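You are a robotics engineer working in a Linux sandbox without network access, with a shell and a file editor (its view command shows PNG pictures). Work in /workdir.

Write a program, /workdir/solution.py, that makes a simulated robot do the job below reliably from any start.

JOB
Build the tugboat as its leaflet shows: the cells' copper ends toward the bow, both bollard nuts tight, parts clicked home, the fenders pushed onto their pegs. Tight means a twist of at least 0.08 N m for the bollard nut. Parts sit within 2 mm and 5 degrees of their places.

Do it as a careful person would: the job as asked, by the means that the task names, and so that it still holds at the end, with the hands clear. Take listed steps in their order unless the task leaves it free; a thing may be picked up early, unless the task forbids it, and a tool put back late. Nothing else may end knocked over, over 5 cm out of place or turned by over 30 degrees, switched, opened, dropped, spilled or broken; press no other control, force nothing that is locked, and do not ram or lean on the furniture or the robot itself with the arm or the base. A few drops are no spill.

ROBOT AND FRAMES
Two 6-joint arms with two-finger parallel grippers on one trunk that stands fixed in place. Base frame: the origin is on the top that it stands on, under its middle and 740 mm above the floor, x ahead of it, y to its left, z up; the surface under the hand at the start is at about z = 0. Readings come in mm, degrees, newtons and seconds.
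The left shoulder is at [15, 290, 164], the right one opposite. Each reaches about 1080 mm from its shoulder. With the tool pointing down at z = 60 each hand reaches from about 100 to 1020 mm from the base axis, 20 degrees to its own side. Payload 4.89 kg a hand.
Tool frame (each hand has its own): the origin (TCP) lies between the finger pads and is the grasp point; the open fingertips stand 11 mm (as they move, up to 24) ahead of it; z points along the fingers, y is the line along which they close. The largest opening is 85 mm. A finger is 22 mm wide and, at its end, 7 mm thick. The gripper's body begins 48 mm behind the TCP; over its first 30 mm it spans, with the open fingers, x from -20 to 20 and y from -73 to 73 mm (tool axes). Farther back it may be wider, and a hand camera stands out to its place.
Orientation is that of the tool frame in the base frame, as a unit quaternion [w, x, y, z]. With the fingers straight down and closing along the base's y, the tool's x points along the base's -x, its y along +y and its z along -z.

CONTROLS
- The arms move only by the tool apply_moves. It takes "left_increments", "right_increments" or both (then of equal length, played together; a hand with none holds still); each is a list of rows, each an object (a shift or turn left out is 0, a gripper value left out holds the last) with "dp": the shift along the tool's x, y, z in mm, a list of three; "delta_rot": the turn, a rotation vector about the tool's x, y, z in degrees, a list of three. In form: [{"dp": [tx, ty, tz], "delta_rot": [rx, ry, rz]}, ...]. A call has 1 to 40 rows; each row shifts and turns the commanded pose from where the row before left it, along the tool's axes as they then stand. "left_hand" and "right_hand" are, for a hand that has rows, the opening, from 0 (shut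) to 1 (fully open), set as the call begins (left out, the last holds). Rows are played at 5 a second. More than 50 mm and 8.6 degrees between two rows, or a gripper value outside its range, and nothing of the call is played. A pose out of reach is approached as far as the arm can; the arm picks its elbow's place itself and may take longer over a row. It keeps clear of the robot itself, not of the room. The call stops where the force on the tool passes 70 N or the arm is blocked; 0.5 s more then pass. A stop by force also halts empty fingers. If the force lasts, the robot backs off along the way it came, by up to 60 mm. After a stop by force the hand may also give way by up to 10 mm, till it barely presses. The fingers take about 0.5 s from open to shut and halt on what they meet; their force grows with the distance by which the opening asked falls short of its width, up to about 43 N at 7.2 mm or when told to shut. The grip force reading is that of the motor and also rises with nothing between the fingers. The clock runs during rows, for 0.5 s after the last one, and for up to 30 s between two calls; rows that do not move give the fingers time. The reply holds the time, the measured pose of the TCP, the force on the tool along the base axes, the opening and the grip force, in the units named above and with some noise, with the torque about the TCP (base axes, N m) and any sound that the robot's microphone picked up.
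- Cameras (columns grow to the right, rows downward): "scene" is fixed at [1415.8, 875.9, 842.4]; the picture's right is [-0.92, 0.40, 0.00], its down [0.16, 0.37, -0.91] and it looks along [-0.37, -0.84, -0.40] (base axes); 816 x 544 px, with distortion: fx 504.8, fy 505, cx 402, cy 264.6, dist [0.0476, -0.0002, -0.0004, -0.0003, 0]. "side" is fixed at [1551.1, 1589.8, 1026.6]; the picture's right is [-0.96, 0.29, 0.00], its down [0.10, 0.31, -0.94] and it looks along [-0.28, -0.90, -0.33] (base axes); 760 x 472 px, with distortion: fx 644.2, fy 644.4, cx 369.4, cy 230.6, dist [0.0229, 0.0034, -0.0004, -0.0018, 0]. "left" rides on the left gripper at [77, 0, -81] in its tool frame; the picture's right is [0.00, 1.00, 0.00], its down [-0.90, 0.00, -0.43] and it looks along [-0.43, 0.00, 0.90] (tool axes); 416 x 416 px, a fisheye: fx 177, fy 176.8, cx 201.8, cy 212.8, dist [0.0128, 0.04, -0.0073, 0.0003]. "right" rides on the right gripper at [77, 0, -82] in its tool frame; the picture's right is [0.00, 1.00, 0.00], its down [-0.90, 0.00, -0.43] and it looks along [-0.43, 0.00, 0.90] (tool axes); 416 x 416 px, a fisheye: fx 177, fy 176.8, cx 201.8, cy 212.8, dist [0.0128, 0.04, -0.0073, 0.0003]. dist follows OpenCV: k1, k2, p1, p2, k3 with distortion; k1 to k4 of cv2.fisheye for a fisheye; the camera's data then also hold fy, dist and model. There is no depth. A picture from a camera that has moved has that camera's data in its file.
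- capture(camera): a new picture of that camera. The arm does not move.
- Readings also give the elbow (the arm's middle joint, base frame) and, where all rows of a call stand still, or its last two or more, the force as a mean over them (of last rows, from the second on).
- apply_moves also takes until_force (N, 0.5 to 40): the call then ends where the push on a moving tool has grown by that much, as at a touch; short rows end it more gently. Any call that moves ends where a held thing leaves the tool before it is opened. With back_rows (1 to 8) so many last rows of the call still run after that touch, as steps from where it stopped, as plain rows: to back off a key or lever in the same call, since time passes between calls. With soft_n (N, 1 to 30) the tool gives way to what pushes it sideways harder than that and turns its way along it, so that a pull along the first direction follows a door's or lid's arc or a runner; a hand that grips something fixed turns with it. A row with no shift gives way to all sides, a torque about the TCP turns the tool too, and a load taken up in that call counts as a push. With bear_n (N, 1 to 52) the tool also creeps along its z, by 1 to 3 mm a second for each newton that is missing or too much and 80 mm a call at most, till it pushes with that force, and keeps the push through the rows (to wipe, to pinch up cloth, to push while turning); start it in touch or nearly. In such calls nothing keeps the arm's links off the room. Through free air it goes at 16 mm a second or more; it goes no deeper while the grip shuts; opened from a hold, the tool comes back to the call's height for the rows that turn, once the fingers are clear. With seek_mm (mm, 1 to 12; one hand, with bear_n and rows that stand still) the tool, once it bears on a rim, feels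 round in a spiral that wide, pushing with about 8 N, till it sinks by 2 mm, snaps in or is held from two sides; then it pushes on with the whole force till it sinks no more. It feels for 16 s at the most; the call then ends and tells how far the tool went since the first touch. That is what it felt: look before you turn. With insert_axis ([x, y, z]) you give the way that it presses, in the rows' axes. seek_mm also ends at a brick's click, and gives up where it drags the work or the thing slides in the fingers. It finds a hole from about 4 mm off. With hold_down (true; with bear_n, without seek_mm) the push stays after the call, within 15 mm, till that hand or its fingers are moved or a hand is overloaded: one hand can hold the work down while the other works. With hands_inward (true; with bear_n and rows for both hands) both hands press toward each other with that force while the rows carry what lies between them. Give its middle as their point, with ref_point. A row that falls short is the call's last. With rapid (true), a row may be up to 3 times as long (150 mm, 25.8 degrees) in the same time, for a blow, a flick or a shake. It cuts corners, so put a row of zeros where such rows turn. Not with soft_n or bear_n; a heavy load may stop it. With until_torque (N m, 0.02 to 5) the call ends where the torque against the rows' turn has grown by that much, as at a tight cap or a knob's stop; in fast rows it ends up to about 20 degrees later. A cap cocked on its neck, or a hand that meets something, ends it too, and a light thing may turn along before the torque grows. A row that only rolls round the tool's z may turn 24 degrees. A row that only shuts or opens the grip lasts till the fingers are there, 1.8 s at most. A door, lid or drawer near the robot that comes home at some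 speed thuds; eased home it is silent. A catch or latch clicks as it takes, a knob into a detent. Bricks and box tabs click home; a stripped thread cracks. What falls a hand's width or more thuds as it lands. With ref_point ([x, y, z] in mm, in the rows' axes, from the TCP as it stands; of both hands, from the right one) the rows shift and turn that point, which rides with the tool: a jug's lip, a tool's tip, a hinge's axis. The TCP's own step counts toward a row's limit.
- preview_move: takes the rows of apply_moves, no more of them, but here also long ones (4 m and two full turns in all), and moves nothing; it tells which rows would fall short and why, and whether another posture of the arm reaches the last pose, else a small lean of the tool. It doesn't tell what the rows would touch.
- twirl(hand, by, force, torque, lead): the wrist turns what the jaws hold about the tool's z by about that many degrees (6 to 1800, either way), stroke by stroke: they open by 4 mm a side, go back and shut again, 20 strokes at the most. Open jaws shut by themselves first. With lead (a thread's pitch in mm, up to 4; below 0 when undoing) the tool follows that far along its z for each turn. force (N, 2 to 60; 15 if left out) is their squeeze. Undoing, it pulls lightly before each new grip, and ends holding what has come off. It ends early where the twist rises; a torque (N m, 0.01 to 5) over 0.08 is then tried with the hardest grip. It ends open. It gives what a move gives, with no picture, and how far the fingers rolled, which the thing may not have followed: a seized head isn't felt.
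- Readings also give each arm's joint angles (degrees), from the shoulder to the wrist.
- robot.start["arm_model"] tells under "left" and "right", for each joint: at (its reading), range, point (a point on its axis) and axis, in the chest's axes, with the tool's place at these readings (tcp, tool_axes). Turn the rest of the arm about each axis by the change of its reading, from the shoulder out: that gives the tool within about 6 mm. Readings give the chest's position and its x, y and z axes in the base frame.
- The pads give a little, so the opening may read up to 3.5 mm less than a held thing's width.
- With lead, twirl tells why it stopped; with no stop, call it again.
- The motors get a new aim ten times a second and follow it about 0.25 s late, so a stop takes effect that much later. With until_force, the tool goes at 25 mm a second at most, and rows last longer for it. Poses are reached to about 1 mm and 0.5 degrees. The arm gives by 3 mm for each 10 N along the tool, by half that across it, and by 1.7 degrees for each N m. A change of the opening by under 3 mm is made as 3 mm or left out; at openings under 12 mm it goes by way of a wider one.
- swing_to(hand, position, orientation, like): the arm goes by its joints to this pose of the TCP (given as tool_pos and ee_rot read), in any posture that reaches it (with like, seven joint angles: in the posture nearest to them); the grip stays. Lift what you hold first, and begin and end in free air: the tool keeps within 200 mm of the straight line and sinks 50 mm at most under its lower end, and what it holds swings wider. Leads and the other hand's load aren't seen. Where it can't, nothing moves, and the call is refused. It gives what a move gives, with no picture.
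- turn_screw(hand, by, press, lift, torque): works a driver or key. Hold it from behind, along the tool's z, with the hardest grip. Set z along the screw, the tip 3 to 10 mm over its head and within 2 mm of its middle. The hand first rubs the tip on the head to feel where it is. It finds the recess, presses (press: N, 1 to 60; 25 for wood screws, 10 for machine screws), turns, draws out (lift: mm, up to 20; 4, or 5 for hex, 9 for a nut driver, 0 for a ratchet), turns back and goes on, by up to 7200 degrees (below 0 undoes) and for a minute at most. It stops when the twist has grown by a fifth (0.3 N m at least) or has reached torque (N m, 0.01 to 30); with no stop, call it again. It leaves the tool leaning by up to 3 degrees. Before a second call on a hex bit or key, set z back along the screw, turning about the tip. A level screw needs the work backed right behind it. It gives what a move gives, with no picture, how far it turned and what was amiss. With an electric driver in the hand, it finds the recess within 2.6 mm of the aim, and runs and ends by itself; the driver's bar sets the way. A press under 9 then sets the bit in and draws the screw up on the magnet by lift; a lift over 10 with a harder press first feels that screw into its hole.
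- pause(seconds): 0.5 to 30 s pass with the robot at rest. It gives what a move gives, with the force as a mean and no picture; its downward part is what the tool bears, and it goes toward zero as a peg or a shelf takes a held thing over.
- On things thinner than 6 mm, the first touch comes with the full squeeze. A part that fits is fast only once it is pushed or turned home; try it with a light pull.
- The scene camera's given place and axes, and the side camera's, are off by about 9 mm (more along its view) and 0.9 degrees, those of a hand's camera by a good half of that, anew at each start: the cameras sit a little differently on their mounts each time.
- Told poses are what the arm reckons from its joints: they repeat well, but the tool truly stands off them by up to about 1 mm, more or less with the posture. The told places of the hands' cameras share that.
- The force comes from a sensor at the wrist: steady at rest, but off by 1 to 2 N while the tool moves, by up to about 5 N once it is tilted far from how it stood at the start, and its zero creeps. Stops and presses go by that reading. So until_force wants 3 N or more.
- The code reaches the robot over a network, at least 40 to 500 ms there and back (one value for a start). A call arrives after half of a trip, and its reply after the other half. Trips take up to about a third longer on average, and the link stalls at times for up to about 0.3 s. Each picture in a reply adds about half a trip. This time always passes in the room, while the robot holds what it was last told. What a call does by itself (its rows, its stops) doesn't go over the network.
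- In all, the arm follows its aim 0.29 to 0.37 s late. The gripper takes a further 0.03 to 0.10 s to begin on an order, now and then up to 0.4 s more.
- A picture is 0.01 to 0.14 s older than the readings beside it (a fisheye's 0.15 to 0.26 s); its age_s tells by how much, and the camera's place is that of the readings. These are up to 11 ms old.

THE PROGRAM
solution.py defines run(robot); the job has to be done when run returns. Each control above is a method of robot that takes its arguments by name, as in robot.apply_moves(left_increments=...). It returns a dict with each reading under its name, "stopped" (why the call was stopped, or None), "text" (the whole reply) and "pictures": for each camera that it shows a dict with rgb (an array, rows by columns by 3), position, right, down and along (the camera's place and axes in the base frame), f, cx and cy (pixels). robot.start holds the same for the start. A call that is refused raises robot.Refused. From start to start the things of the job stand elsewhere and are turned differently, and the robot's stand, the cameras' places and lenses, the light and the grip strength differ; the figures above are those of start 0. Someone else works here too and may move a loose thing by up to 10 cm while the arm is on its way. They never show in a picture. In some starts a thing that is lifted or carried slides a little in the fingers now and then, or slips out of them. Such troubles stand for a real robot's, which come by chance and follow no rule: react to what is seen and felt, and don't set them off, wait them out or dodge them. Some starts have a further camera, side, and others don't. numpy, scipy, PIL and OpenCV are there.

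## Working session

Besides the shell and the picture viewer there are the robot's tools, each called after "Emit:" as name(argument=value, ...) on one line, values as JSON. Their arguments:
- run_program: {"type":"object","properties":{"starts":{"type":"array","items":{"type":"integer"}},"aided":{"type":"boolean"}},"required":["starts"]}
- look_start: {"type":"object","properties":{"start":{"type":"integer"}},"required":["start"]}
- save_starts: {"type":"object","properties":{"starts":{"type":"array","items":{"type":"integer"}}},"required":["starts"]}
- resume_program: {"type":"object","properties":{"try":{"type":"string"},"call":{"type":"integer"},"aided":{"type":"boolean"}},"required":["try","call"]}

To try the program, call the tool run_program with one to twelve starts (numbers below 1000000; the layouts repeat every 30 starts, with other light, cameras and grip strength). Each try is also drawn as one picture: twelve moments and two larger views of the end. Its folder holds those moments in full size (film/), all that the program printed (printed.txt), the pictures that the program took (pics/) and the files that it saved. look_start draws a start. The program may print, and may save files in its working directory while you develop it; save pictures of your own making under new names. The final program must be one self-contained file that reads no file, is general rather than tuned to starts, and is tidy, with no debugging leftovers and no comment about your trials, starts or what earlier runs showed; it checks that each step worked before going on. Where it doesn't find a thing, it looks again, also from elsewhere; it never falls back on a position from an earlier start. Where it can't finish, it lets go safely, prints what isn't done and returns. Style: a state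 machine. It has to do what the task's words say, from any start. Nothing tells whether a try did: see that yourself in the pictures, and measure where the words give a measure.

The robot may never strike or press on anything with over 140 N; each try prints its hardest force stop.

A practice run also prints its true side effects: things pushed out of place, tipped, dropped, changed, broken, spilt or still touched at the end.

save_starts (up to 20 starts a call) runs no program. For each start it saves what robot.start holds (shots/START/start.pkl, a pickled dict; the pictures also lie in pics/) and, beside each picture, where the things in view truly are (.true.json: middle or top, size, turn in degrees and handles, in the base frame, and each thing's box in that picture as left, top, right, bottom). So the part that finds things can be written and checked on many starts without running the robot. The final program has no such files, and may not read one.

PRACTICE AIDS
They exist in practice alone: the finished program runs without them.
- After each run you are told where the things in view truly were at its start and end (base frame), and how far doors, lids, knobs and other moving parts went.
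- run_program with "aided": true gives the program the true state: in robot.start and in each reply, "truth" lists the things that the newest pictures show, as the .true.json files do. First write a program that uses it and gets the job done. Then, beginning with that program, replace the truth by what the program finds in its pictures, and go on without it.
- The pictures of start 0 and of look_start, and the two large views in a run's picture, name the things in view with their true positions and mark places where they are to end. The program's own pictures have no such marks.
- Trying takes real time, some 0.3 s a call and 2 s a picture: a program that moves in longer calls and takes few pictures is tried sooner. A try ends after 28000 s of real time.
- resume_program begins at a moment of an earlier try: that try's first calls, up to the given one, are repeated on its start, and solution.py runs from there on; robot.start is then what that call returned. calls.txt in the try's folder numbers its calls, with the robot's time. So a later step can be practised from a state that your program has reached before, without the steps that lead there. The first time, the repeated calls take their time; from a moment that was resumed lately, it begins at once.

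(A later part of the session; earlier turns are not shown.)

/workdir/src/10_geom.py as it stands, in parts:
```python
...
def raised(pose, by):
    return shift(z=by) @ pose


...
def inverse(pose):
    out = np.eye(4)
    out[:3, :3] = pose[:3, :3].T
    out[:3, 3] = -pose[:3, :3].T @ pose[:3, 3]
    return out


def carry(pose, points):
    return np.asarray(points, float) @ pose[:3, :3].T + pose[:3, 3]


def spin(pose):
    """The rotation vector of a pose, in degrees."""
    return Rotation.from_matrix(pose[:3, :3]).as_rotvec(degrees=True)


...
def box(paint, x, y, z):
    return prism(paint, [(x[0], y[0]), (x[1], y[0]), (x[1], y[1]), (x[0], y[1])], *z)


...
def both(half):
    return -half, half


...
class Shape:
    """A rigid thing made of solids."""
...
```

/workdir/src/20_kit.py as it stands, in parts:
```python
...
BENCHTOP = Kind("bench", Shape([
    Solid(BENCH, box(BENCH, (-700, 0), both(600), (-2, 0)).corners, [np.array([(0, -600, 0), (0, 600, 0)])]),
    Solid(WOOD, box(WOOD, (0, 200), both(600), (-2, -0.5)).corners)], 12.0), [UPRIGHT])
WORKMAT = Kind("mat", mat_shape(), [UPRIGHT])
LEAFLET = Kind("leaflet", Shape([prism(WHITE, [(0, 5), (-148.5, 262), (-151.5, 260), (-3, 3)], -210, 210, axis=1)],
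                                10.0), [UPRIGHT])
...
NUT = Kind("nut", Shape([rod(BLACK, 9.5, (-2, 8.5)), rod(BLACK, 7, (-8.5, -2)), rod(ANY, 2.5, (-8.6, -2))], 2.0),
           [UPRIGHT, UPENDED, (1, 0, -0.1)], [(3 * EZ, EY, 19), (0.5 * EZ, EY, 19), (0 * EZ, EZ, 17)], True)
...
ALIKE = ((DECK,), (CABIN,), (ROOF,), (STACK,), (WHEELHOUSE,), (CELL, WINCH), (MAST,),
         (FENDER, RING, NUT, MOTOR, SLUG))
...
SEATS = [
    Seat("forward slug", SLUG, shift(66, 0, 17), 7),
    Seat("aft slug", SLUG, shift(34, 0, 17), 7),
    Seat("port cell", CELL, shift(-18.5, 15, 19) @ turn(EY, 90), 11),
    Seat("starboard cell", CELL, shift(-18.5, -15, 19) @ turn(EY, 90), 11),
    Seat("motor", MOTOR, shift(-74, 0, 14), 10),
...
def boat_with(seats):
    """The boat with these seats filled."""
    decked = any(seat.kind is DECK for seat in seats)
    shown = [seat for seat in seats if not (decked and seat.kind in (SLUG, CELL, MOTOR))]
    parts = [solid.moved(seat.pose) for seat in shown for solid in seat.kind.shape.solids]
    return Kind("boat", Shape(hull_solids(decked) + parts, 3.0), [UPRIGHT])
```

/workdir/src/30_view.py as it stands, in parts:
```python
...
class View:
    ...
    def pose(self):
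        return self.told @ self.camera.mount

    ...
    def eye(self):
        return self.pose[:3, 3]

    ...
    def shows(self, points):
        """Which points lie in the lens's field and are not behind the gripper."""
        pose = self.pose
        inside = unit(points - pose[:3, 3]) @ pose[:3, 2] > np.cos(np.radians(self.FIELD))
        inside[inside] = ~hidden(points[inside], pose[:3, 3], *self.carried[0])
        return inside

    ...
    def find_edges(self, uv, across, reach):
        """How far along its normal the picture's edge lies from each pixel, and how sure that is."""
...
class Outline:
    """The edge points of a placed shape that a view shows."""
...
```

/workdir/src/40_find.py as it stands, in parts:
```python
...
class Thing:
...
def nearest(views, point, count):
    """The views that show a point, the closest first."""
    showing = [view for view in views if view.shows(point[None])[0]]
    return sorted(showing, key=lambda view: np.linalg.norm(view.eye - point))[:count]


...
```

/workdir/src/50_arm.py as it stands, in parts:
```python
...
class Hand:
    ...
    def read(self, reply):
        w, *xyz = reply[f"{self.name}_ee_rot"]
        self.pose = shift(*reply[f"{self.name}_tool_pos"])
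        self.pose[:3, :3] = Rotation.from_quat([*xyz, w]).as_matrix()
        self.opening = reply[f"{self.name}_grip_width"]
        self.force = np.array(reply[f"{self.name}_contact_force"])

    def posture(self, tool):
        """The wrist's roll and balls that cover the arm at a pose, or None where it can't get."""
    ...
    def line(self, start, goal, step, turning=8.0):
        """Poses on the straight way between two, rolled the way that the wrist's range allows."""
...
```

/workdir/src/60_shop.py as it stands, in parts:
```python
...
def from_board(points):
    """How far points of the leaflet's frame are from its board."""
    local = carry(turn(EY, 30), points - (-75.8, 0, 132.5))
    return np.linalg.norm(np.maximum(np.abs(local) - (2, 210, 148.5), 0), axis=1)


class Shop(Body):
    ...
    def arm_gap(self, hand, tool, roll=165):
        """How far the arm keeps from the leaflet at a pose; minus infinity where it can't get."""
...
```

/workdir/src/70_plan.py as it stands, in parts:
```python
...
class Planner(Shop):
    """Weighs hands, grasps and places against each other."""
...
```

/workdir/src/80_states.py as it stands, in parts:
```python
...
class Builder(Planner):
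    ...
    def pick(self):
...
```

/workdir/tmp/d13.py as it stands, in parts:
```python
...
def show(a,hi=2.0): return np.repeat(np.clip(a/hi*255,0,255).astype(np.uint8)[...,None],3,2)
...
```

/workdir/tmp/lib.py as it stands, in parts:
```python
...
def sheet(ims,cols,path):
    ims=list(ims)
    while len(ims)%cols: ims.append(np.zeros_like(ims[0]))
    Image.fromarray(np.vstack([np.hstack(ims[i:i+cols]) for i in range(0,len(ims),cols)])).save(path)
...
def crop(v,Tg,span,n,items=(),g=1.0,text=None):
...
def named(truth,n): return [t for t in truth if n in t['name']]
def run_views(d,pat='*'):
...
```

Emit:
run_program(starts=[0,5,13], aided=true)

```text
start 0: the program crashed; ended at 362 s after 173 calls; force stops 0; side effects: none; picture: runs/011_start0/film.png
truly, at the start (base frame, mm): ballast slug middle [587.0, -413.0, 20.0], turned -73.0 degrees; ballast slug middle [619.0, -281.0, 20.0], turned 131.0 degrees; tugboat deck middle [610.0, -110.0, 26.0], turned 90.0 degrees; tire fender middle [459.0, -366.0, 27.0], turned 90.0 degrees; tire fender middle [459.0, -306.0, 27.0], turned 90.0 degrees; tire fender middle [411.0, -366.0, 27.0], turned 90.0 degrees; tire fender middle [411.0, -306.0, 27.0], turned 90.0 degrees; boat motor middle [650.0, -426.0, 17.0], turned 90.0 degrees; green cell middle [508.0, -263.0, 16.0], turned 1.0 degrees; green cell middle [531.0, -410.0, 16.0], turned 170.0 degrees; bollard nut middle [601.0, 41.0, 18.0], turned 68.0 degrees; bollard nut middle [635.0, 184.0, 18.0], turned -92.0 degrees; tugboat cabin middle [419.0, 134.0, 29.0], turned -162.0 degrees; tow winch middle [633.0, 89.0, 19.0], turned -78.0 degrees; wheelhouse middle [508.0, 62.0, 26.0], turned 90.0 degrees; smokestack middle [432.0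, 266.0, 13.0], turned -83.0 degrees
truly, at the end (base frame, mm): ballast slug middle [578.0, -388.0, 20.0], turned -70.0 degrees; ballast slug middle [461.0, -45.0, 26.0], turned -61.0 degrees; tugboat deck middle [610.0, -110.0, 26.0], turned 90.0 degrees; tire fender middle [459.0, -366.0, 27.0], turned 90.0 degrees; tire fender middle [459.0, -306.0, 27.0], turned 90.0 degrees; tire fender middle [411.0, -366.0, 27.0], turned 90.0 degrees; tire fender middle [411.0, -306.0, 27.0], turned 90.0 degrees; boat motor middle [650.0, -426.0, 17.0], turned 90.0 degrees; green cell middle [508.0, -261.0, 16.0], turned 1.0 degrees; green cell middle [531.0, -408.0, 16.0], turned 170.0 degrees; bollard nut middle [601.0, 41.0, 18.0], turned 68.0 degrees; bollard nut middle [635.0, 184.0, 18.0], turned -92.0 degrees; tugboat cabin middle [419.0, 134.0, 29.0], turned -162.0 degrees; tow winch middle [633.0, 89.0, 19.0], turned -78.0 degrees; wheelhouse middle [508.0, 62.0, 26.0], turned 90.0 degrees; smokestack middle [432.0, 266.0, 13.0], turned -83.0 degrees
LEANT pick 245.7
#1 align: the slug slipped out of the fingers
Traceback (most recent call last):
  File "solution.py", line 1853, in run
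    state = state()
  File "solution.py", line 1897, in g
    try: nxt = f(self)
               ~^^^^^^
  File "solution.py", line 1736, in align
    self.travel(hand, shift(*offset) @ self.seated_tool(seat.entry + 8))
    ~~~~~~~~~~~^^^^^^^^^^^^^^^^^^^^^^^^^^^^^^^^^^^^^^^^^^^^^^^^^^^^^^^^^
  File "solution.py", line 1265, in travel
    return self.go(hand, across + [over] * bool(down) + down, opening)
           ~~~~~~~^^^^^^^^^^^^^^^^^^^^^^^^^^^^^^^^^^^^^^^^^^^^^^^^^^^^
  File "solution.py", line 1173, in go
    stopped = self.play(hand, path + path[-1:], opening)
  File "solution.py", line 1164, in play
    stopped = self.note(self.robot.apply_moves(**options))
  File "solution.py", line 1878, in _nt
    try: return _note(self, r)
                ~~~~~^^^^^^^^^
  File "solution.py", line 1153, in note
    raise Slipped(f"the {hand.load.kind.name} slipped out of the fingers")
<run_path>.Slipped: the slug slipped out of the fingers

start 5: the program crashed; ended at 767 s after 446 calls; force stops 0; side effects: none; picture: runs/011_start5/film.png
truly, at the start (base frame, mm): ballast slug middle [657.0, -156.0, 20.0], turned 77.0 degrees; ballast slug middle [622.0, -322.0, 20.0], turned 171.0 degrees; tugboat deck middle [610.0, -10.0, 26.0], turned 90.0 degrees; tire fender middle [459.0, -266.0, 27.0], turned 90.0 degrees; tire fender middle [459.0, -206.0, 27.0], turned 90.0 degrees; tire fender middle [411.0, -266.0, 27.0], turned 90.0 degrees; tire fender middle [411.0, -206.0, 27.0], turned 90.0 degrees; boat motor middle [509.0, -176.0, 17.0], turned 96.0 degrees; green cell middle [681.0, -340.0, 7.0], turned 51.0 degrees; green cell middle [465.0, -328.0, 16.0], turned -164.0 degrees; bollard nut middle [483.0, 291.0, 18.0], turned 92.0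 degrees; bollard nut middle [665.0, 238.0, 18.0], turned 24.0 degrees; tugboat cabin middle [420.0, 205.0, 29.0], turned 90.0 degrees; tow winch middle [693.0, 147.0, 10.0], turned 23.0 degrees; wheelhouse middle [493.0, 160.0, 26.0], turned -45.0 degrees; smokestack middle [585.0, 153.0, 31.0], turned 90.0 degrees
truly, at the end (base frame, mm): ballast slug middle [461.0, 60.0, 26.0], turned 131.0 degrees; ballast slug middle [461.0, 28.0, 26.0], turned -147.0 degrees; tugboat deck middle [461.0, -6.0, 58.0], turned 91.0 degrees; tire fender middle [459.0, -266.0, 27.0], turned 90.0 degrees; tire fender middle [459.0, -206.0, 27.0], turned 90.0 degrees; tire fender middle [411.0, -266.0, 27.0], turned 90.0 degrees; tire fender middle [411.0, -206.0, 27.0], turned 90.0 degrees; boat motor middle [462.0, -80.0, 29.0], turned 90.0 degrees; green cell middle [476.0, -24.0, 28.0], turned 91.0 degrees; green cell middle [446.0, -24.0, 28.0], turned 91.0 degrees; bollard nut middle [550.0, 96.0, 18.0], turned -159.0 degrees; bollard nut middle [665.0, 238.0, 18.0], turned 24.0 degrees; tugboat cabin middle [420.0, 205.0, 29.0], turned 90.0 degrees; tow winch middle [693.0, 147.0, 10.0], turned 23.0 degrees; wheelhouse middle [493.0, 160.0, 26.0], turned -45.0 degrees; smokestack middle [585.0, 153.0, 31.0], turned 90.0 degrees
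#6 pick: the fingers did not close well on the nut
Traceback (most recent call last):
  File "solution.py", line 1853, in run
    state = state()
  File "solution.py", line 1897, in g
    try: nxt = f(self)
               ~^^^^^^
  File "solution.py", line 1690, in pick
    raise Trouble(f"the fingers did not close well on the {part.kind.name}")
<run_path>.Trouble: the fingers did not close well on the nut

start 13: the program crashed; ended at 904 s after 484 calls; force stops 0; side effects: none; picture: runs/011_start13/film.png
truly, at the start (base frame, mm): ballast slug middle [584.0, -176.0, 20.0], turned 88.0 degrees; ballast slug middle [508.0, -353.0, 10.0], turned 172.0 degrees; tugboat deck middle [610.0, -10.0, 26.0], turned 90.0 degrees; tire fender middle [459.0, -266.0, 27.0], turned 90.0 degrees; tire fender middle [459.0, -206.0, 27.0], turned 90.0 degrees; tire fender middle [411.0, -266.0, 27.0], turned 90.0 degrees; tire fender middle [411.0, -206.0, 27.0], turned 90.0 degrees; boat motor middle [371.0, -351.0, 10.0], turned 8.0 degrees; green cell middle [632.0, -250.0, 16.0], turned 179.0 degrees; green cell middle [642.0, -311.0, 16.0], turned 73.0 degrees; bollard nut middle [593.0, 301.0, 18.0], turned 81.0 degrees; bollard nut middle [437.0, 309.0, 18.0], turned -18.0 degrees; tugboat cabin middle [426.0, 245.0, 29.0], turned 2.0 degrees; tow winch middle [633.0, 262.0, 19.0], turned -76.0 degrees; wheelhouse middle [508.0, 162.0, 26.0], turned 90.0 degrees; smokestack middle [650.0, 345.0, 13.0], turned 95.0 degrees
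truly, at the end (base frame, mm): ballast slug middle [464.0, 58.0, 26.0], turned -70.0 degrees; ballast slug middle [464.0, 26.0, 26.0], turned 42.0 degrees; tugboat deck middle [463.0, -8.0, 58.0], turned 89.0 degrees; tire fender middle [459.0, -266.0, 27.0], turned 90.0 degrees; tire fender middle [459.0, -206.0, 27.0], turned 90.0 degrees; tire fender middle [411.0, -266.0, 27.0], turned 90.0 degrees; tire fender middle [411.0, -206.0, 27.0], turned 90.0 degrees; boat motor middle [462.0, -82.0, 29.0], turned 90.0 degrees; green cell middle [448.0, -25.0, 28.0], turned 89.0 degrees; green cell middle [478.0, -26.0, 28.0], turned 89.0 degrees; bollard nut middle [593.0, 301.0, 18.0], turned 81.0 degrees; bollard nut middle [619.0, 145.0, 18.0], turned 94.0 degrees; tugboat cabin middle [426.0, 245.0, 29.0], turned 2.0 degrees; tow winch middle [634.0, 262.0, 19.0], turned -76.0 degrees; wheelhouse middle [508.0, 162.0, 26.0], turned 90.0 degrees; smokestack middle [650.0, 345.0, 13.0], turned 95.0 degrees
LEANT pick 523.4
#6 pick: the fingers did not close well on the nut
Traceback (most recent call last):
  File "solution.py", line 1853, in run
    state = state()
  File "solution.py", line 1897, in g
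    try: nxt = f(self)
               ~^^^^^^
  File "solution.py", line 1690, in pick
    raise Trouble(f"the fingers did not close well on the {part.kind.name}")
<run_path>.Trouble: the fingers did not close well on the nut
```

```bash
cd /workdir; cut -c1-200 runs/011_start5/trace.txt; grep -B3 -A3 LEANT runs/011_start{0,13}/trace.txt -h | cut -c1-220; tail -8 runs/011_start0/trace.txt | cut -c1-200
```

```text
  wake>find_hull v0 cpu0 
  find_hull>calibrate v0 cpu10 
  calibrate>survey v4 cpu11 
  survey>choose v18 cpu22 
== 0 forward slug call 92 t137
  examine>pick v36 cpu2 slug [ 657.7 -156.1   20. ] up [-0.0, 0.0, 1.0] dtrue [-0.7  0.1  0. ]
    feel6 r at [ 657.4 -155.6   43.6] F[ 0.8 -0.2  0.5] w32.0  
    still r at [ 657.3 -156.4   43.4] F[0.6 0.3 0.7] w20.0  
  pick>route v39 cpu1 r tilt 0 yaw 33 load [-0.5  0.  23.4] ry [  -0. -180.   -0.]
  route>align v40 cpu0 
  align>insert v40 cpu1 r tilt 5 yaw 86 load [-1.2 -0.  25.3] ry [   0. -175.   -0.] boat [458.4  -9.9] 90.1 dtrue [ 1.9  0.1 -1.5]
    feel4.0 r err [ 0.1  0.3 -1.6] F[ 0.4 -0.1  1.2] w20.0 row 4 (right hand): TOUCH 
    bear12 r err [ 0.1  0.2 -1.7] F[-1.2  0.7 11.7] w20.0  
    bear30 r err [ 1.3 -0.4 -3.1] F[-4.3  0.3 28.7] w20.0  
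    still r err [ 1.2 -0.4 -3. ] F[-0.2 -0.1 -0.1] w26.4  
  insert>check v42 cpu0 
  check>choose v42 cpu1 off [-0.1 -0.2 -0.4] ang 3.0 share 0.29 true [-0.2 -0.4 -0.4]
== 1 aft slug call 133 t223
  examine>pick v44 cpu3 slug [ 622.8 -322.1   19.6] up [-0.01, -0.0, 1.0] dtrue [-0.8  0.1  0.4]
    feel6 r at [ 623.4 -321.4   43.3] F[0.4 0.3 0.5] w32.0  
    still r at [ 623.1 -322.3   42.2] F[-0.2 -0.5  0.1] w20.0  
  pick>route v47 cpu1 r tilt 1 yaw -140 load [ 0.1  0.  22.6] ry [180.   0.   0.]
  route>align v48 cpu0 
  align>insert v48 cpu1 r tilt 1 yaw -98 load [-0.4  0.  21. ] ry [180.   0.  -9.] boat [458.7 -10.2] 89.9 dtrue [0.4 0.  1.6]
    feel4.0 r err [-0.   0.   1.5] F[ 0.6 -0.5  0.9] w20.0 row 4 (right hand): TOUCH 
    bear12 r err [ 0.1 -0.2  1.4] F[-2.4 -3.1 13. ] w20.0  
    bear30 r err [ 0.4 -0.4  0.9] F[-4.  -7.2 29. ] w20.0  
    still r err [ 0.5 -0.4  1.2] F[ 0.5 -0.6  0.7] w26.4  
  insert>check v50 cpu0 
  check>choose v50 cpu1 off [-0.4 -0.  -0.4] ang 0.4 share 0.30 true [-0.2 -0.1 -0.4]
== 2 port cell call 173 t290
  examine>pick v52 cpu2 cell [ 465.2 -327.6   16.2] up [-1.0, 0.1, 0.0] dtrue [-0.2 -0.4 -0.2]
    feel6 r at [ 465.1 -327.4   36.3] F[ 0.1 -0.5  0.7] w26.0  
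    still r at [ 465.  -327.4   36.4] F[ 0.1 -0.6  0.8] w14.0  
  pick>route v55 cpu1 r tilt 0 yaw 17 load [-0.   0.  20.2] ry [127.   0. 127.]
  route>align v56 cpu0 
  align>insert v56 cpu1 r tilt 2 yaw -90 load [-0.3  0.  20.4] ry [-129.   -0. -125.] boat [458.6 -10.2] 89.8 dtrue [ 0.8  0.2 -0.2]
    feel4.0 r err [0.2 0.5 4.6] F[ 0.7 -0.6 -1.5] w14.0 row 5 (right hand): TOUCH 
    bear12 r err [0.1 0.2 0.3] F[-1.6  0.5  9.6] w14.0  {'heard': 'snap'}
    bear30 r err [ 0.4  0.  -1.9] F[-6.4 -2.5 29.8] w13.6  
    still r err [ 0.4 -0.1 -1.9] F[0.2 0.2 0.7] w20.4  
  insert>check v58 cpu0 
  check>choose v58 cpu1 off [-0.  -0.2  0.5] ang 2.0 share 0.77 true [-0.1 -0.2 -0.4]
== 3 starboard cell call 206 t344
  examine>pick v60 cpu2 cell [ 680.9 -340.3    7.1] up [-1.0, 0.0, 0.0] dtrue [ 0.1  0.3 -0.1]
    feel6 r at [ 680.4 -340.3   26.2] F[0.2 0.7 0. ] w62.4  
    still r at [ 680.5 -340.4   25.5] F[0.2 0.2 0. ] w50.0  
  pick>route v63 cpu4 r tilt 15 yaw -39 load [ 4.3  0.  17.9] ry [-69. -69. -69.]
  route>lay_down v64 cpu0 
    feel3.5 r at [ 614.2 -183.    33.7] F[-0.6  0.2  2.1] w50.0  
    still r at [ 614.1 -182.9   32.7] F[-0.5 -0.3  0.3] w56.8  
  lay_down>examine v64 cpu0 
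  examine>pick v64 cpu2 cell [ 615.7 -184.7   16.1] up [-1.0, -0.0, 0.0] dtrue [-0.7 -0.3 -0.1]
    feel6 r at [ 615.8 -183.8   36.7] F[-0.1  0.4  0.4] w26.0  
    still r at [ 615.9 -184.    36.1] F[ 0.  -0.2 -0.2] w14.0  
  pick>route v67 cpu0 r tilt 0 yaw 31 load [ 0.1  0.  20. ] ry [127.   0. 127.]
  route>align v68 cpu0 
  align>insert v68 cpu1 r tilt 0 yaw -90 load [ 0.4  0.  20.4] ry [-129.   -0. -125.] boat [458.9  -9.7] 90.0 dtrue [0.6 0.5 0.2]
    feel4.0 r err [-0.1 -0.   4.2] F[-0.1  0.  -1.9] w14.0 row 5 (right hand): TOUCH 
    bear12 r err [ 0.1 -0.2  0.2] F[-2.2 -2.  10.3] w14.0  {'heard': 'snap'}
    bear30 r err [ 0.1 -0.6 -2. ] F[-6.4 -2.1 29.1] w14.0  
    still r err [-0.  -0.5 -2. ] F[0.  0.2 0.1] w20.4  
  insert>check v70 cpu0 
  check>choose v70 cpu1 off [ 0.  -0.   0.5] ang 0.8 share 0.85 true [-0.1  0.7 -0.4]
== 4 motor call 266 t443
  examine>pick v72 cpu2 motor [ 509.3 -175.7   17. ] up [-0.0, 0.0, 1.0] dtrue [-0.3  0.7  0. ]
    feel6 r at [ 508.2 -171.6   42.9] F[-0.2 -0.2  0.2] w32.0  
    still r at [ 508.6 -171.5   42.9] F[0.2 0.  0.2] w20.0  
  pick>route v75 cpu3 r tilt 0 yaw -84 load [-3.9  0.  25.9] ry [180.   0.   0.]
  route>align v76 cpu0 
  align>insert v76 cpu1 r tilt 0 yaw -90 load [-3.9  0.  26.5] ry [-180.    0.    1.] boat [459.3  -9.7] 90.0 dtrue [-0.3 -0.1  0.3]
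    feel4.0 r err [0.2 0.1 9.4] F[-0.5 -0.6  0.9] w20.0 row 3 (right hand): TOUCH 
    bear12 r err [ 0.2 -0.   9.3] F[-3.6 -3.3 13. ] w20.0  
    bear20seek r err [ 2.8 -0.4  6.6] F[-4.4  1.6  7.5] w20.0  {'the right tool went since the first touch': [0.4, 2.7, -2.7]}
    bear30 r err [ 2.8 -0.8  6. ] F[-8.5  0.2 29.8] w20.0  
    still r err [ 2.7 -0.9  5.5] F[-0.4 -0.2  0.4] w26.0  
  insert>check v78 cpu0 
  check>press v78 cpu1 off [-0.5 -0.5  6.7] ang 1.9 share 0.53 true [-0.5 -0.4  6.6]
    feel4.0 r at [460.4 -80.4  61.6] F[-0.1 -0.4  1.9] w0.0 row 5 (right hand): TOUCH 
    bear48.0 r at [460.9 -80.5  60.3] F[-11.   -7.4  47.9] w0.0  {'heard': 'snap'}
  press>check v80 cpu0 
  check>choose v80 cpu1 off [-0.5 -0.   5.4] ang 2.0 share 0.41 true [-0.9  0.8  5.6]
== 5 deck call 314 t535
  examine>pick v82 cpu1 deck [610.5 -11.4  25.1] up [0.0, 0.0, 1.0] dtrue [-0.5  1.4  0.9]
    feel6 r at [610.4 -11.5  44.3] F[-0.3 -0.4  1. ] w60.4  
    still r at [610.4 -11.5  44.8] F[ 0.1 -0.5  0.8] w48.0  
  pick>route v85 cpu1 r tilt 0 yaw 90 load [ 0.1  0.  19.7] ry [  -0. -180.   -0.]
  route>align v86 cpu0 
  align>insert v86 cpu1 r tilt 0 yaw 90 load [ 0.  -0.1 20. ] ry [  -0. -180.   -0.] boat [460.8  -6.4] 90.0 dtrue [-1.3 -0.1 -1.2]
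    feel4.0 r err [-0.1 -0.2 12.4] F[-0.4 -0.4  0.8] w48.0 row 4 (right hand): TOUCH 
    bear12 r err [ 0.  -0.3 12.4] F[-2.8 -1.8 10.2] w48.0  
    bear30 r err [ 0.3 -0.7 12.3] F[-7.1 -4.8 29.2] w48.0  
    still r err [ 0.3 -0.7 12.4] F[-0.7 -0.6  0.5] w54.0  
  insert>check v88 cpu0 
  check>choose v88 cpu2 off [ 0.1 -0.7 -1. ] ang 0.9 share 0.86 true [ 1.6  0.  -0.3]
== 6 bow nut call 347 t585
  examine>pick v90 cpu2 nut [483.6 290.3  17.6] up [-0.0, -0.0, -1.0] dtrue [-0.6  0.7  0.4]
    feel6 l at [491.8 282.2  35.1] F[-1.8  0.2  2.6] w31.6  
    still l at [491.9 282.2  35.2] F[-2.   0.5  3. ] w18.8  
  pick>route v93 cpu1 l tilt 45 yaw 137 load [ 4.2  0.  20.8] ry [ 69.   0. 166.]
  route>lay_down v94 cpu0 
    feel3.5 l at [561.6  84.9  34.5] F[-2.6  0.6  2.7] w18.8  
    still l at [561.4  85.   34.4] F[-2.8  0.7  2.8] w24.8  
  lay_down>examine v94 cpu0 
  examine>pick v94 cpu2 nut [542.7  93.1  17.6] up [-0.0, 0.0, -1.0] dtrue [0.3 0.9 0.4]
  pick>examine v97 cpu1 
  examine>pick v98 cpu2 nut [542.3  93.4  18.8] up [-1.0, -0.0, 0.1] dtrue [ 0.7  0.6 -0.8]
    feel6 l at [556.6  82.1  34.2] F[-2.4  0.5  2.9] w31.6  
    still l at [557.7  82.1  35.4] F[-2.5  0.6  3.3] w18.4  
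  pick>route v101 cpu0 l tilt 54 yaw -38 load [-2.4  0.  25. ] ry [  -0. -150.   -0.]
  route>lay_down v102 cpu0 
    feel3.5 l at [557.8  82.6  38.6] F[-1.1  0.6  3.7] w18.4 row 6 (left hand): TOUCH 
    still l at [557.8  82.6  38.6] F[-0.7  0.   2.6] w25.6  
  lay_down>examine v102 cpu0 
  examine>pick v102 cpu1 nut [550.9  95.1  17.6] up [-0.0, -0.0, -1.0] dtrue [ 0.1 -0.1  0.4]
  pick>examine v105 cpu1 
  examine>pick v106 cpu1 nut [550.9  95.   17.6] up [-0.0, -0.0, -1.0] dtrue [0.1 0.  0.4]
    feel6 l at [557.1  84.7  35. ] F[-1.6  0.3  3. ] w31.6  
    still l at [557.1  84.7  35.1] F[-1.7  0.3  3. ] w18.8  
  pick>route v109 cpu1 l tilt 45 yaw 123 load [ 3.7  0.  21.1] ry [ 69.   0. 166.]
  route>lay_down v110 cpu0 
    feel3.5 l at [559.8  78.9  34.9] F[-1.7  0.9  3.3] w18.8  
    still l at [559.8  78.9  34.9] F[-1.7  0.8  3.8] w25.6  
  lay_down>examine v110 cpu0 
  examine>pick v110 cpu2 nut [549.4  94.6  17.6] up [-0.0, -0.0, -1.0] dtrue [0.6 1.4 0.4]
    feel6 l at [560.8  89.9  34.9] F[-2.3  0.2  2.1] w31.2  
    still l at [560.8  89.8  34.8] F[-2.2  0.   3.1] w22.0  
    still l at [560.8  89.8  34.8] F[-2.4  0.   2.5] w31.6  
  pick TROUBLE Trouble('the fingers did not close well on the nut') t767 v113
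  examine>hunt v35 cpu3 slug [ 646.1 -275.6   19.3] up [-1.0, 0.04, -0.01] dtrue [-20.1 -72.4   0.7]
  hunt>examine v38 cpu1 slug [ 626.1 -348.4   19.5] up [-0.01, -0.01, 1.0] dtrue [-0.1  0.4  0.5]
  examine>pick v42 cpu3 slug [ 626.2 -348.8   20. ] up [-0.0, -0.0, 1.0] dtrue [-0.2  0.8  0. ]
   LEANT ['the right upper arm leant on something, up to 5 N '] 245.7 [480.8, 501.1, 299.6] [625.0, -347.0, 67.3]
    go r at [ 625.  -347.    67.3] F[-1.3 -0.1  0.3] w32.3  {'the right upper arm leant on something, up to 5 N': ''}
  pick>examine v45 cpu7 
  examine>pick v46 cpu3 slug [ 626.  -348.5   20. ] up [-0.0, -0.0, 1.0] dtrue [-0.   0.5  0. ]
--
  check>choose v78 cpu1 off [ 0.  -0.3  0. ] ang 0.4 share 0.80 true [ 1.2  0.9 -0.3]
== 4 motor call 277 t502
  examine>pick v80 cpu2 motor [ 371.4 -351.9   10. ] up [-0.0, -1.0, 0.0] dtrue [-0.4  0.9 -0. ]
   LEANT ['the right forearm leant on something, up to 11 N '] 523.4 [479.7, 498.6, 299.4] [369.9, -338.3, 25.7]
    feel6 r at [ 369.9 -338.3   25.7] F[ 2.3  0.3 -0.9] w48.0  {'the right forearm leant on something, up to 11 N': ''}
    still r at [ 369.8 -338.3   25.7] F[2.1 0.5 0.1] w36.0  
  pick>route v83 cpu1 r tilt 53 yaw 99 load [-3.9  0.  20.7] ry [-29.  29. -87.]
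== 1 aft slug call 150 t310
  examine>pick v54 cpu3 slug [ 587.3 -413.7   20. ] up [-0.0, -0.0, 1.0] dtrue [-0.3  0.7  0. ]
    feel6 r at [ 587.6 -411.4   45.9] F[-0.6 -0.2  0.4] w32.3  
    still r at [ 586.5 -410.6   46. ] F[-0.9  0.2 -0.2] w20.1  
  pick>route v57 cpu11 r tilt 8 yaw -76 load [ 0.3  0.  26.2] ry [  -0. -172.   -0.]
  route>align v58 cpu0 
    go r at [ 555.8 -328.6  112.1] F[-0.6 -0.2 -0.4] w0.0 row 4 (right hand): the held thing left the tool; the commanded pose is now the measured one 
  align TROUBLE Slipped('the slug slipped out of the fingers') t362 v58
```

```bash
cd /workdir && cat > tmp/show.py <<'E'
# usage: show.py run span kindname idx...   crops about the nearest truth of that kind (or the believed part), with and without overlay
exec(open('tmp/lib.py').read())
KN={k.name:k for k in [k for g in ALIKE for k in g]+[WORKMAT,BENCHTOP,LEAFLET]}
d,span,kn=sys.argv[1],float(sys.argv[2]),sys.argv[3];ims=[]
for i in sys.argv[4:]:
    v=run_views(d,f'{int(i):03d}*')[0];st=v.state;items=[]
    aim=carry(v.tool,(20,0,50))
    c=[Thing(KN[k],p) for k,p in st['loose'] if kn in k]
    if st['load']: c=[Thing(KN[st['load'][0]],v.tool@st['load'][1])]
    if 'check' in v.name: s=SEATS[st['done']];c=[Thing(s.kind,st['boat']@s.pose)]
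    t=min(c,key=lambda t:np.linalg.norm(t.middle-aim))
    tr=[x for x in v.truth or [] if kn in x['name']]
    x=min(tr,key=lambda x:np.linalg.norm(x['centre']-t.middle)) if tr else {}
    print(v.name,{k:x[k] for k in x if k in('centre','yaw','tilt','size')})
    n=int(os.environ.get('N',170));g=float(os.environ.get('G',0.7))
    ims.append(np.vstack([crop(v,t.middle,span,n,[t.placed] if j else [],g,text=None if j else v.name) for j in range(int(os.environ.get('R',1)))]))
sheet(ims,min(len(ims),int(os.environ.get('C',8))),'tmp/a.png')
E
export OMP_NUM_THREADS=1 OPENBLAS_NUM_THREADS=1; python tmp/show.py 011_start5 45 nut 90 91 92 93 94 95 96 97 98 99 100 101 102 103 104 105
```

```text
v090_l_examine {'centre': [483.0, 291.0, 18.0], 'size': [19.0, 19.0, 17.0], 'yaw': 92.0, 'tilt': 0}
v091_l_examine {'centre': [483.0, 291.0, 18.0], 'size': [19.0, 19.0, 17.0], 'yaw': 92.0, 'tilt': 0}
v092_l_examine {'centre': [483.0, 291.0, 18.0], 'size': [19.0, 19.0, 17.0], 'yaw': 92.0, 'tilt': 0}
v093_l_pick {'centre': [483.0, 291.0, 18.0], 'size': [19.0, 19.0, 17.0], 'yaw': 92.0, 'tilt': 0}
v094_l_examine {'centre': [543.0, 94.0, 18.0], 'size': [19.0, 19.0, 17.0], 'yaw': -128.0, 'tilt': 90}
v095_l_examine {'centre': [543.0, 94.0, 18.0], 'size': [19.0, 19.0, 17.0], 'yaw': -128.0, 'tilt': 90}
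v096_l_examine {'centre': [543.0, 94.0, 18.0], 'size': [19.0, 19.0, 17.0], 'yaw': -128.0, 'tilt': 90}
v097_l_pick {'centre': [543.0, 94.0, 18.0], 'size': [19.0, 19.0, 17.0], 'yaw': -128.0, 'tilt': 90}
v098_l_examine {'centre': [543.0, 94.0, 18.0], 'size': [19.0, 19.0, 17.0], 'yaw': -128.0, 'tilt': 90}
v099_l_examine {'centre': [543.0, 94.0, 18.0], 'size': [19.0, 19.0, 17.0], 'yaw': -128.0, 'tilt': 90}
v100_l_examine {'centre': [543.0, 94.0, 18.0], 'size': [19.0, 19.0, 17.0], 'yaw': -128.0, 'tilt': 90}
v101_l_pick {'centre': [543.0, 94.0, 18.0], 'size': [19.0, 19.0, 17.0], 'yaw': -128.0, 'tilt': 90}
v102_l_examine {'centre': [551.0, 95.0, 18.0], 'size': [19.0, 19.0, 17.0], 'yaw': 87.0, 'tilt': 0}
v103_l_examine {'centre': [551.0, 95.0, 18.0], 'size': [19.0, 19.0, 17.0], 'yaw': 87.0, 'tilt': 0}
v104_l_examine {'centre': [551.0, 95.0, 18.0], 'size': [19.0, 19.0, 17.0], 'yaw': 87.0, 'tilt': 0}
v105_l_pick {'centre': [551.0, 95.0, 18.0], 'size': [19.0, 19.0, 17.0], 'yaw': 87.0, 'tilt': 0}
```

View /workdir/tmp/a.png

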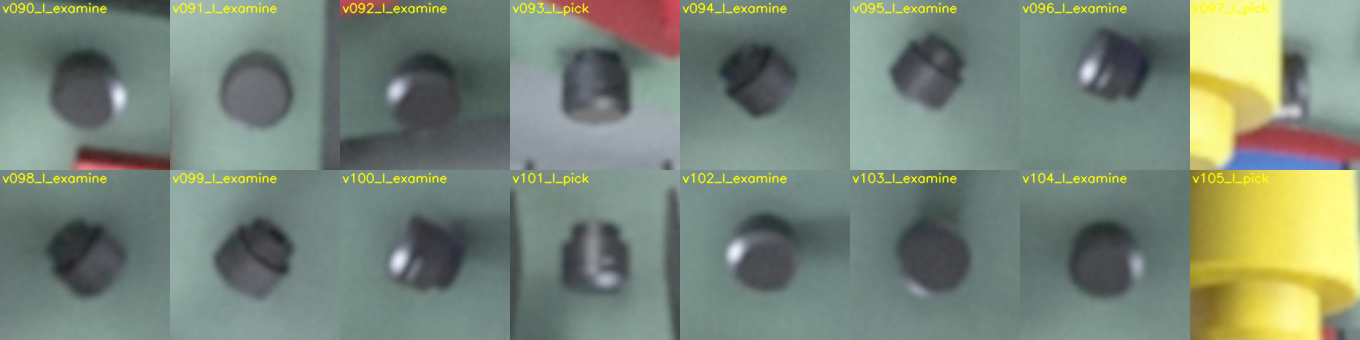

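```bash
cd /workdir && cat > tmp/d2.py <<'E'
exec(open('tmp/lib.py').read())
ims=[]
def add(v,c,T=None,span=32):
    im=crop(v,c,span,256,[(NUT.shape,T)] if T is not None else [],0.55,text=v.name[-18:])
    for k in range(-15,16,5): cv2.line(im,(128+8*k,250),(128+8*k,255),(255,255,0));cv2.line(im,(0,128+8*k),(5,128+8*k),(255,255,0))
    ims.append(im)
for i in (93,101,98,99):
    v=run_views('011_start5',f'{i:03d}*')[0];t=min(named(v.truth,'nut'),key=lambda t:np.linalg.norm(t['centre']-v.tool[:3,3]));add(v,t['centre'])
fs=sorted(glob.glob('runs/011_start13/v*pick.pkl'))
for f in fs[-3:]:
    v=run_views('011_start13',os.path.basename(f)[1:4]+'*')[0];t=min(named(v.truth,'nut'),key=lambda t:np.linalg.norm(t['centre']-v.tool[:3,3]));print(t['tilt']);add(v,t['centre'])
V=run_views('010_start6','*survey')
for t in list({str(t['centre']):t for v in V for t in named(v.truth,'nut')}.values())[:2]:
    print(t['tilt'])
    for v in nearest(V,np.array(t['centre']),2)[:2]: add(v,t['centre'])
sheet(ims[:10],5,'tmp/a.png')
E
export OMP_NUM_THREADS=1 OPENBLAS_NUM_THREADS=1; python tmp/d2.py; ls runs/003_start0/leaf*
```

```text
0
90
84
180
0
runs/003_start0/leaf0.pkl
runs/003_start0/leaf1.pkl
runs/003_start0/leaf10.pkl
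runs/003_start0/leaf11.pkl
runs/003_start0/leaf2.pkl
runs/003_start0/leaf3.pkl
runs/003_start0/leaf4.pkl
runs/003_start0/leaf5.pkl
runs/003_start0/leaf6.pkl
runs/003_start0/leaf7.pkl
runs/003_start0/leaf8.pkl
runs/003_start0/leaf9.pkl
```

View /workdir/tmp/a.png

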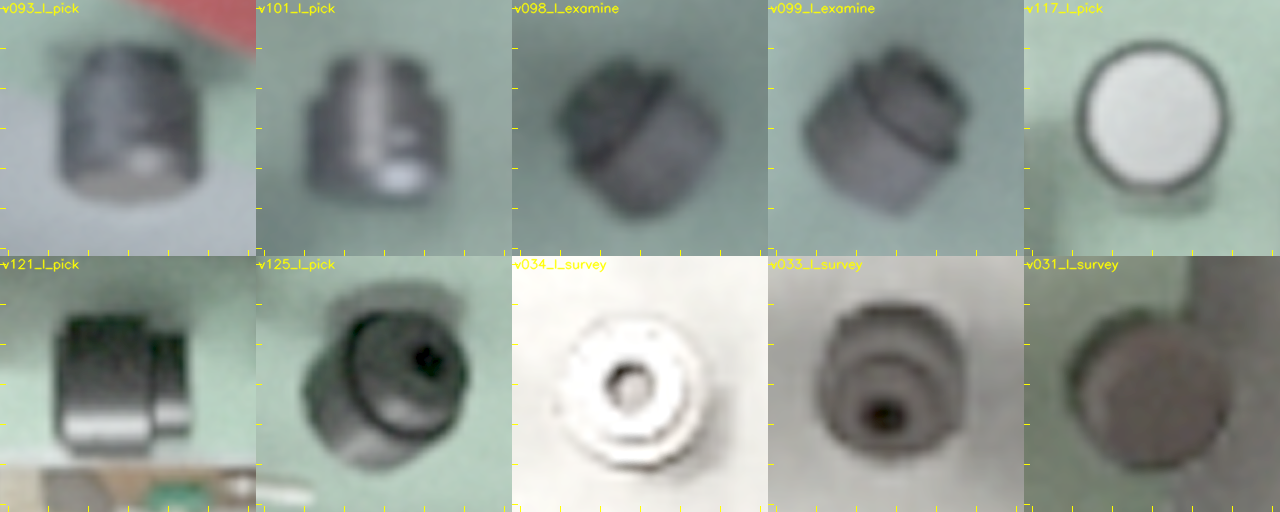

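```bash
cd /workdir && sed -n '/== 4 motor/,/== 6/p' runs/011_start13/trace.txt | cut -c1-180; cat > tmp/d2.py <<'E'
exec(open('tmp/lib.py').read())
ims=[]
V=run_views('011_start13','*check')+run_views('011_start13','*align')
for v in V:
    if v.state['done']==3 and 'check' in v.name or v.state['done']==4:
        B=v.state['boat'];c=carry(B,(-72,0,15))
        ims.append(crop(v,c,70,320,[],0.7,text=v.name))
sheet(ims[:8],4,'tmp/a.png')
E
export OMP_NUM_THREADS=1 OPENBLAS_NUM_THREADS=1; python tmp/d2.py
```

```text
== 4 motor call 277 t502
  examine>pick v80 cpu2 motor [ 371.4 -351.9   10. ] up [-0.0, -1.0, 0.0] dtrue [-0.4  0.9 -0. ]
   LEANT ['the right forearm leant on something, up to 11 N '] 523.4 [479.7, 498.6, 299.4] [369.9, -338.3, 25.7]
    feel6 r at [ 369.9 -338.3   25.7] F[ 2.3  0.3 -0.9] w48.0  {'the right forearm leant on something, up to 11 N': ''}
    still r at [ 369.8 -338.3   25.7] F[2.1 0.5 0.1] w36.0  
  pick>route v83 cpu1 r tilt 53 yaw 99 load [-3.9  0.  20.7] ry [-29.  29. -87.]
  route>lay_down v84 cpu0 
    feel3.5 r at [ 511.1 -186.5   34.4] F[1.4 0.4 0.1] w36.0  
    still r at [ 511.1 -186.5   34.3] F[2.  0.8 0.4] w41.6  
  lay_down>examine v84 cpu0 
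  examine>pick v84 cpu2 motor [ 526.2 -186.3   17. ] up [-0.0, 0.0, 1.0] dtrue [-0.2  0.3  0. ]
    feel6 r at [ 526.2 -190.5   43.1] F[ 0.3  0.6 -0.5] w32.5  
    still r at [ 526.1 -190.6   43.1] F[0.2 1.8 0.2] w20.0  
  pick>route v87 cpu3 r tilt 0 yaw 91 load [-3.7  0.  26.1] ry [180.   0.  -1.]
  route>align v88 cpu0 
  align>insert v88 cpu1 r tilt 5 yaw -90 load [-4.1  0.  25.8] ry [180.   0.  -9.] boat [461.   -8.8] 89.8 dtrue [-0.1 -0.3  1. ]
    feel4.0 r err [-0.4 -0.6  9.6] F[-0.2  0.6  0.5] w20.0 row 4 (right hand): TOUCH 
    bear12 r err [-0.  -0.6  8.7] F[-2.9 -0.9 12.9] w20.0  
    bear20seek r err [0.1 0.4 6.9] F[ 3.9 -3.1  6.9] w20.0  {'the right tool went since the first touch': [-0.9, 0.0, -2.1]}
    bear30 r err [0.1 0.3 5.7] F[-2.  -7.4 28.6] w20.0  
    still r err [0.2 0.2 5.7] F[1.7 1.2 0.2] w26.0  
  insert>check v90 cpu0 
  check>press v90 cpu1 off [ 0.1 -0.4  5.1] ang 2.0 share 0.47 true [-0.1  1.3  5.7]
    feel4.0 r at [461.2 -82.7  60.7] F[0.7 0.7 1.5] w0.0 row 5 (right hand): TOUCH 
    bear48.0 r at [461.9 -82.5  60.3] F[-10.5  -5.3  45.8] w0.0  
  press>check v92 cpu0 
  check>choose v92 cpu1 off [-0.1 -0.4  5.2] ang 2.0 share 0.47 true [0.5 1.5 5.7]
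== 5 deck call 342 t638
  examine>pick v94 cpu1 deck [610.7 -12.4  25.1] up [0.0, -0.01, 1.0] dtrue [-0.7  2.4  0.9]
    feel6 r at [610.4 -12.   44.6] F[0.7 0.7 0.8] w60.4  
    still r at [610.5 -11.9  45.2] F[0.7 0.7 0.9] w48.0  
  pick>route v97 cpu1 r tilt 1 yaw 90 load [ 0.1  0.  20.1] ry [  0. 180.   0.]
  route>align v98 cpu0 
  align>insert v98 cpu1 r tilt 0 yaw 89 load [-0.2  0.  20.4] ry [ -0. 180.  -0.] boat [463.3  -8.7] 88.8 dtrue [-1.4  0.2 -1.7]
    feel4.0 r err [ 0.8 -0.5 11.8] F[0.2 1.4 0.2] w48.0 row 4 (right hand): TOUCH 
    bear12 r err [ 0.2 -0.6  6.3] F[-1.7 -1.9 10.7] w48.0  
    bear30 r err [ 0.4 -0.8  6.2] F[-3.7 -4.4 30.4] w48.0  
    still r err [ 0.4 -0.8  6.2] F[0.1 1.1 0.6] w54.0  
  insert>check v100 cpu0 
  check>choose v100 cpu1 off [-0.1 -0.1 -1.1] ang 1.4 share 0.81 true [ 2.   0.7 -0.2]
== 6 bow nut call 374 t690
```

View /workdir/tmp/a.png

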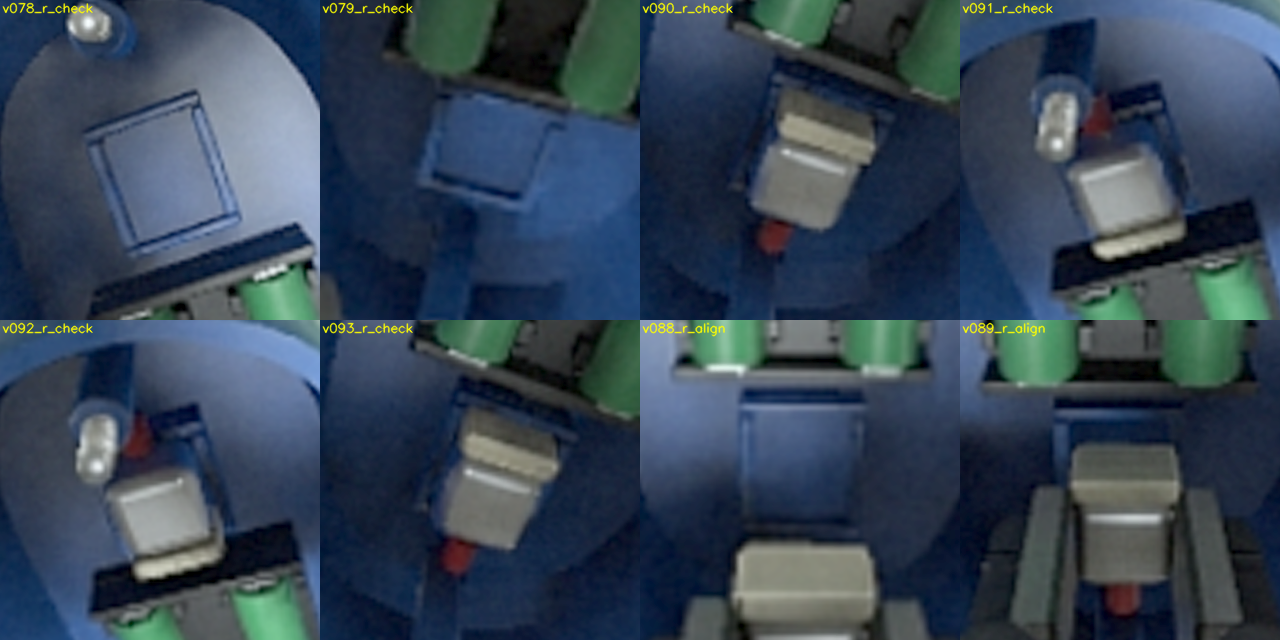

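```bash
cd /workdir && grep -E "heard|^==" runs/011_start13/trace.txt | cut -c1-120; cat > tmp/d3.py <<'E'
__name__='x';exec(open('tmp/plan.py').read())
def planner(st):
    p=Planner(R);p.boat=Thing(boat_with(SEATS[:st['done']]),st['boat']);p.fixtures={KN[k]:Thing(KN[k],x) for k,x in st['fix'].items()};p.loose=[Thing(KN[k],x) for k,x in st['loose']];return p
if len(sys.argv)>1:
  for d,i,dz in (('011_start0',45,0),('011_start13',83,-25)):
    v=run_views(d,f'{i:03d}*')[0];p=planner(v.state);T=raised(v.tool,dz);b=p.right.posture(T)[1]
    g=from_board(carry(inverse(p.fixtures[LEAFLET].pose),b[:,:3]))-b[:,3];k=g.argmin()
    print(d,T[:3,3],p.arm_gap(p.right,T),k,b[k],'leaf',p.fixtures[LEAFLET].pose[:3,3],spin(p.fixtures[LEAFLET].pose));print(b[24:41:2].round(), g[24:41:2].round())
E
export OMP_NUM_THREADS=1 OPENBLAS_NUM_THREADS=1; python tmp/d3.py 1; cat > tmp/d4.py <<'E'
exec(open('tmp/lib.py').read())
V=[v for d in('011_start13','011_start5') for v in run_views(d,'*check')+run_views(d,'*align') if v.state['done']<4 and 'check' in v.name or v.state['done'] in(2,3)]
V=[v for v in V if v.shows(carry(v.state['boat'],[(-70,0,14)]))[0]];print(len(V))
def sc(top,x0,x1,w,t):
    sh=Shape([box(BLUE,x,y,(8,top)) for x,y in(((x0-t,x0),both(w+t)),((x1,x1+t),both(w+t)),((x0-t,x1+t),(w,w+t)),((x0-t,x1+t),(-w-t,-w)))],1.5);tot=0
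    for v in V:
        o=Outline(sh,v.state['boat'],v);k=(o.points[:,2]>top+8.9);e,s=v.find_edges(o.uv[k],o.across[k],1.5);tot+=(s*np.exp(-(e/0.6)**2)).sum()/max(k.sum(),1)
    return tot
p=np.array([15,-81,-55,10.3,2.6])
from scipy.optimize import minimize
for top in (13,15,17):
    r=minimize(lambda q:-sc(*q),[top,*p[1:]],method='Nelder-Mead',options=dict(maxfev=90,initial_simplex=np.vstack([np.zeros(5),np.eye(5)*0.8])+[top,*p[1:]]));print(r.x,r.fun)
E
timeout 500 python tmp/d4.py
```

```text
== 0 forward slug call 92 t141
== 1 aft slug call 137 t252
== 2 port cell call 206 t380
    bear12 r err [ 0.1  0.1 -0.2] F[-1.3 -0.6 10.7] w14.0  {'heard': 'snap'}
== 3 starboard cell call 238 t435
    bear12 r err [ 0.2 -0.1  1.8] F[-3.  -1.2 12.3] w14.0  {'heard': 'snap'}
== 4 motor call 277 t502
== 5 deck call 342 t638
== 6 bow nut call 374 t690
011_start0 [ 625.  -347.    67.3] -11.243305368490248 8 [ 112.62 -285.3   281.1    51.  ] leaf [308.42 -88.02   0.  ] [ 0.    0.   -2.91]
[[ 207. -430.  562.   40.]
 [ 272. -434.  504.   40.]
 [ 336. -439.  445.   40.]
 [ 400. -443.  386.   40.]
 [ 464. -447.  327.   40.]
 [ 495. -463.  298.   45.]
 [ 502. -365.  298.   45.]
 [ 505. -316.  298.   45.]
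 [ 605. -322.  307.   45.]] [296. 267. 260. 278. 302. 315. 286. 282. 373.]
011_start13 [ 369.4 -338.8   26.7] 6.924466767827383 37 [ 256.11 -187.46  207.88   45.  ] leaf [317.95 -93.96  -0.  ] [ 0.    0.   -2.89]
[[ 174. -370.  570.   40.]
 [ 204. -357.  490.   40.]
 [ 234. -343.  409.   40.]
 [ 265. -330.  329.   40.]
 [ 295. -317.  248.   40.]
 [ 315. -322.  208.   45.]
 [ 276. -232.  208.   45.]
 [ 256. -187.  208.   45.]
 [ 343. -149.  175.   45.]] [277. 200. 132.  89.  72.  66.  26.   7.  64.]
17
[ 13.66 -80.54 -54.34   9.96   2.24] -5.242927853120787
[ 16.62 -81.43 -55.27  10.94   1.96] -5.6030943124446875
[ 16.97 -80.92 -55.27  10.79   2.26] -5.75159949974851
```

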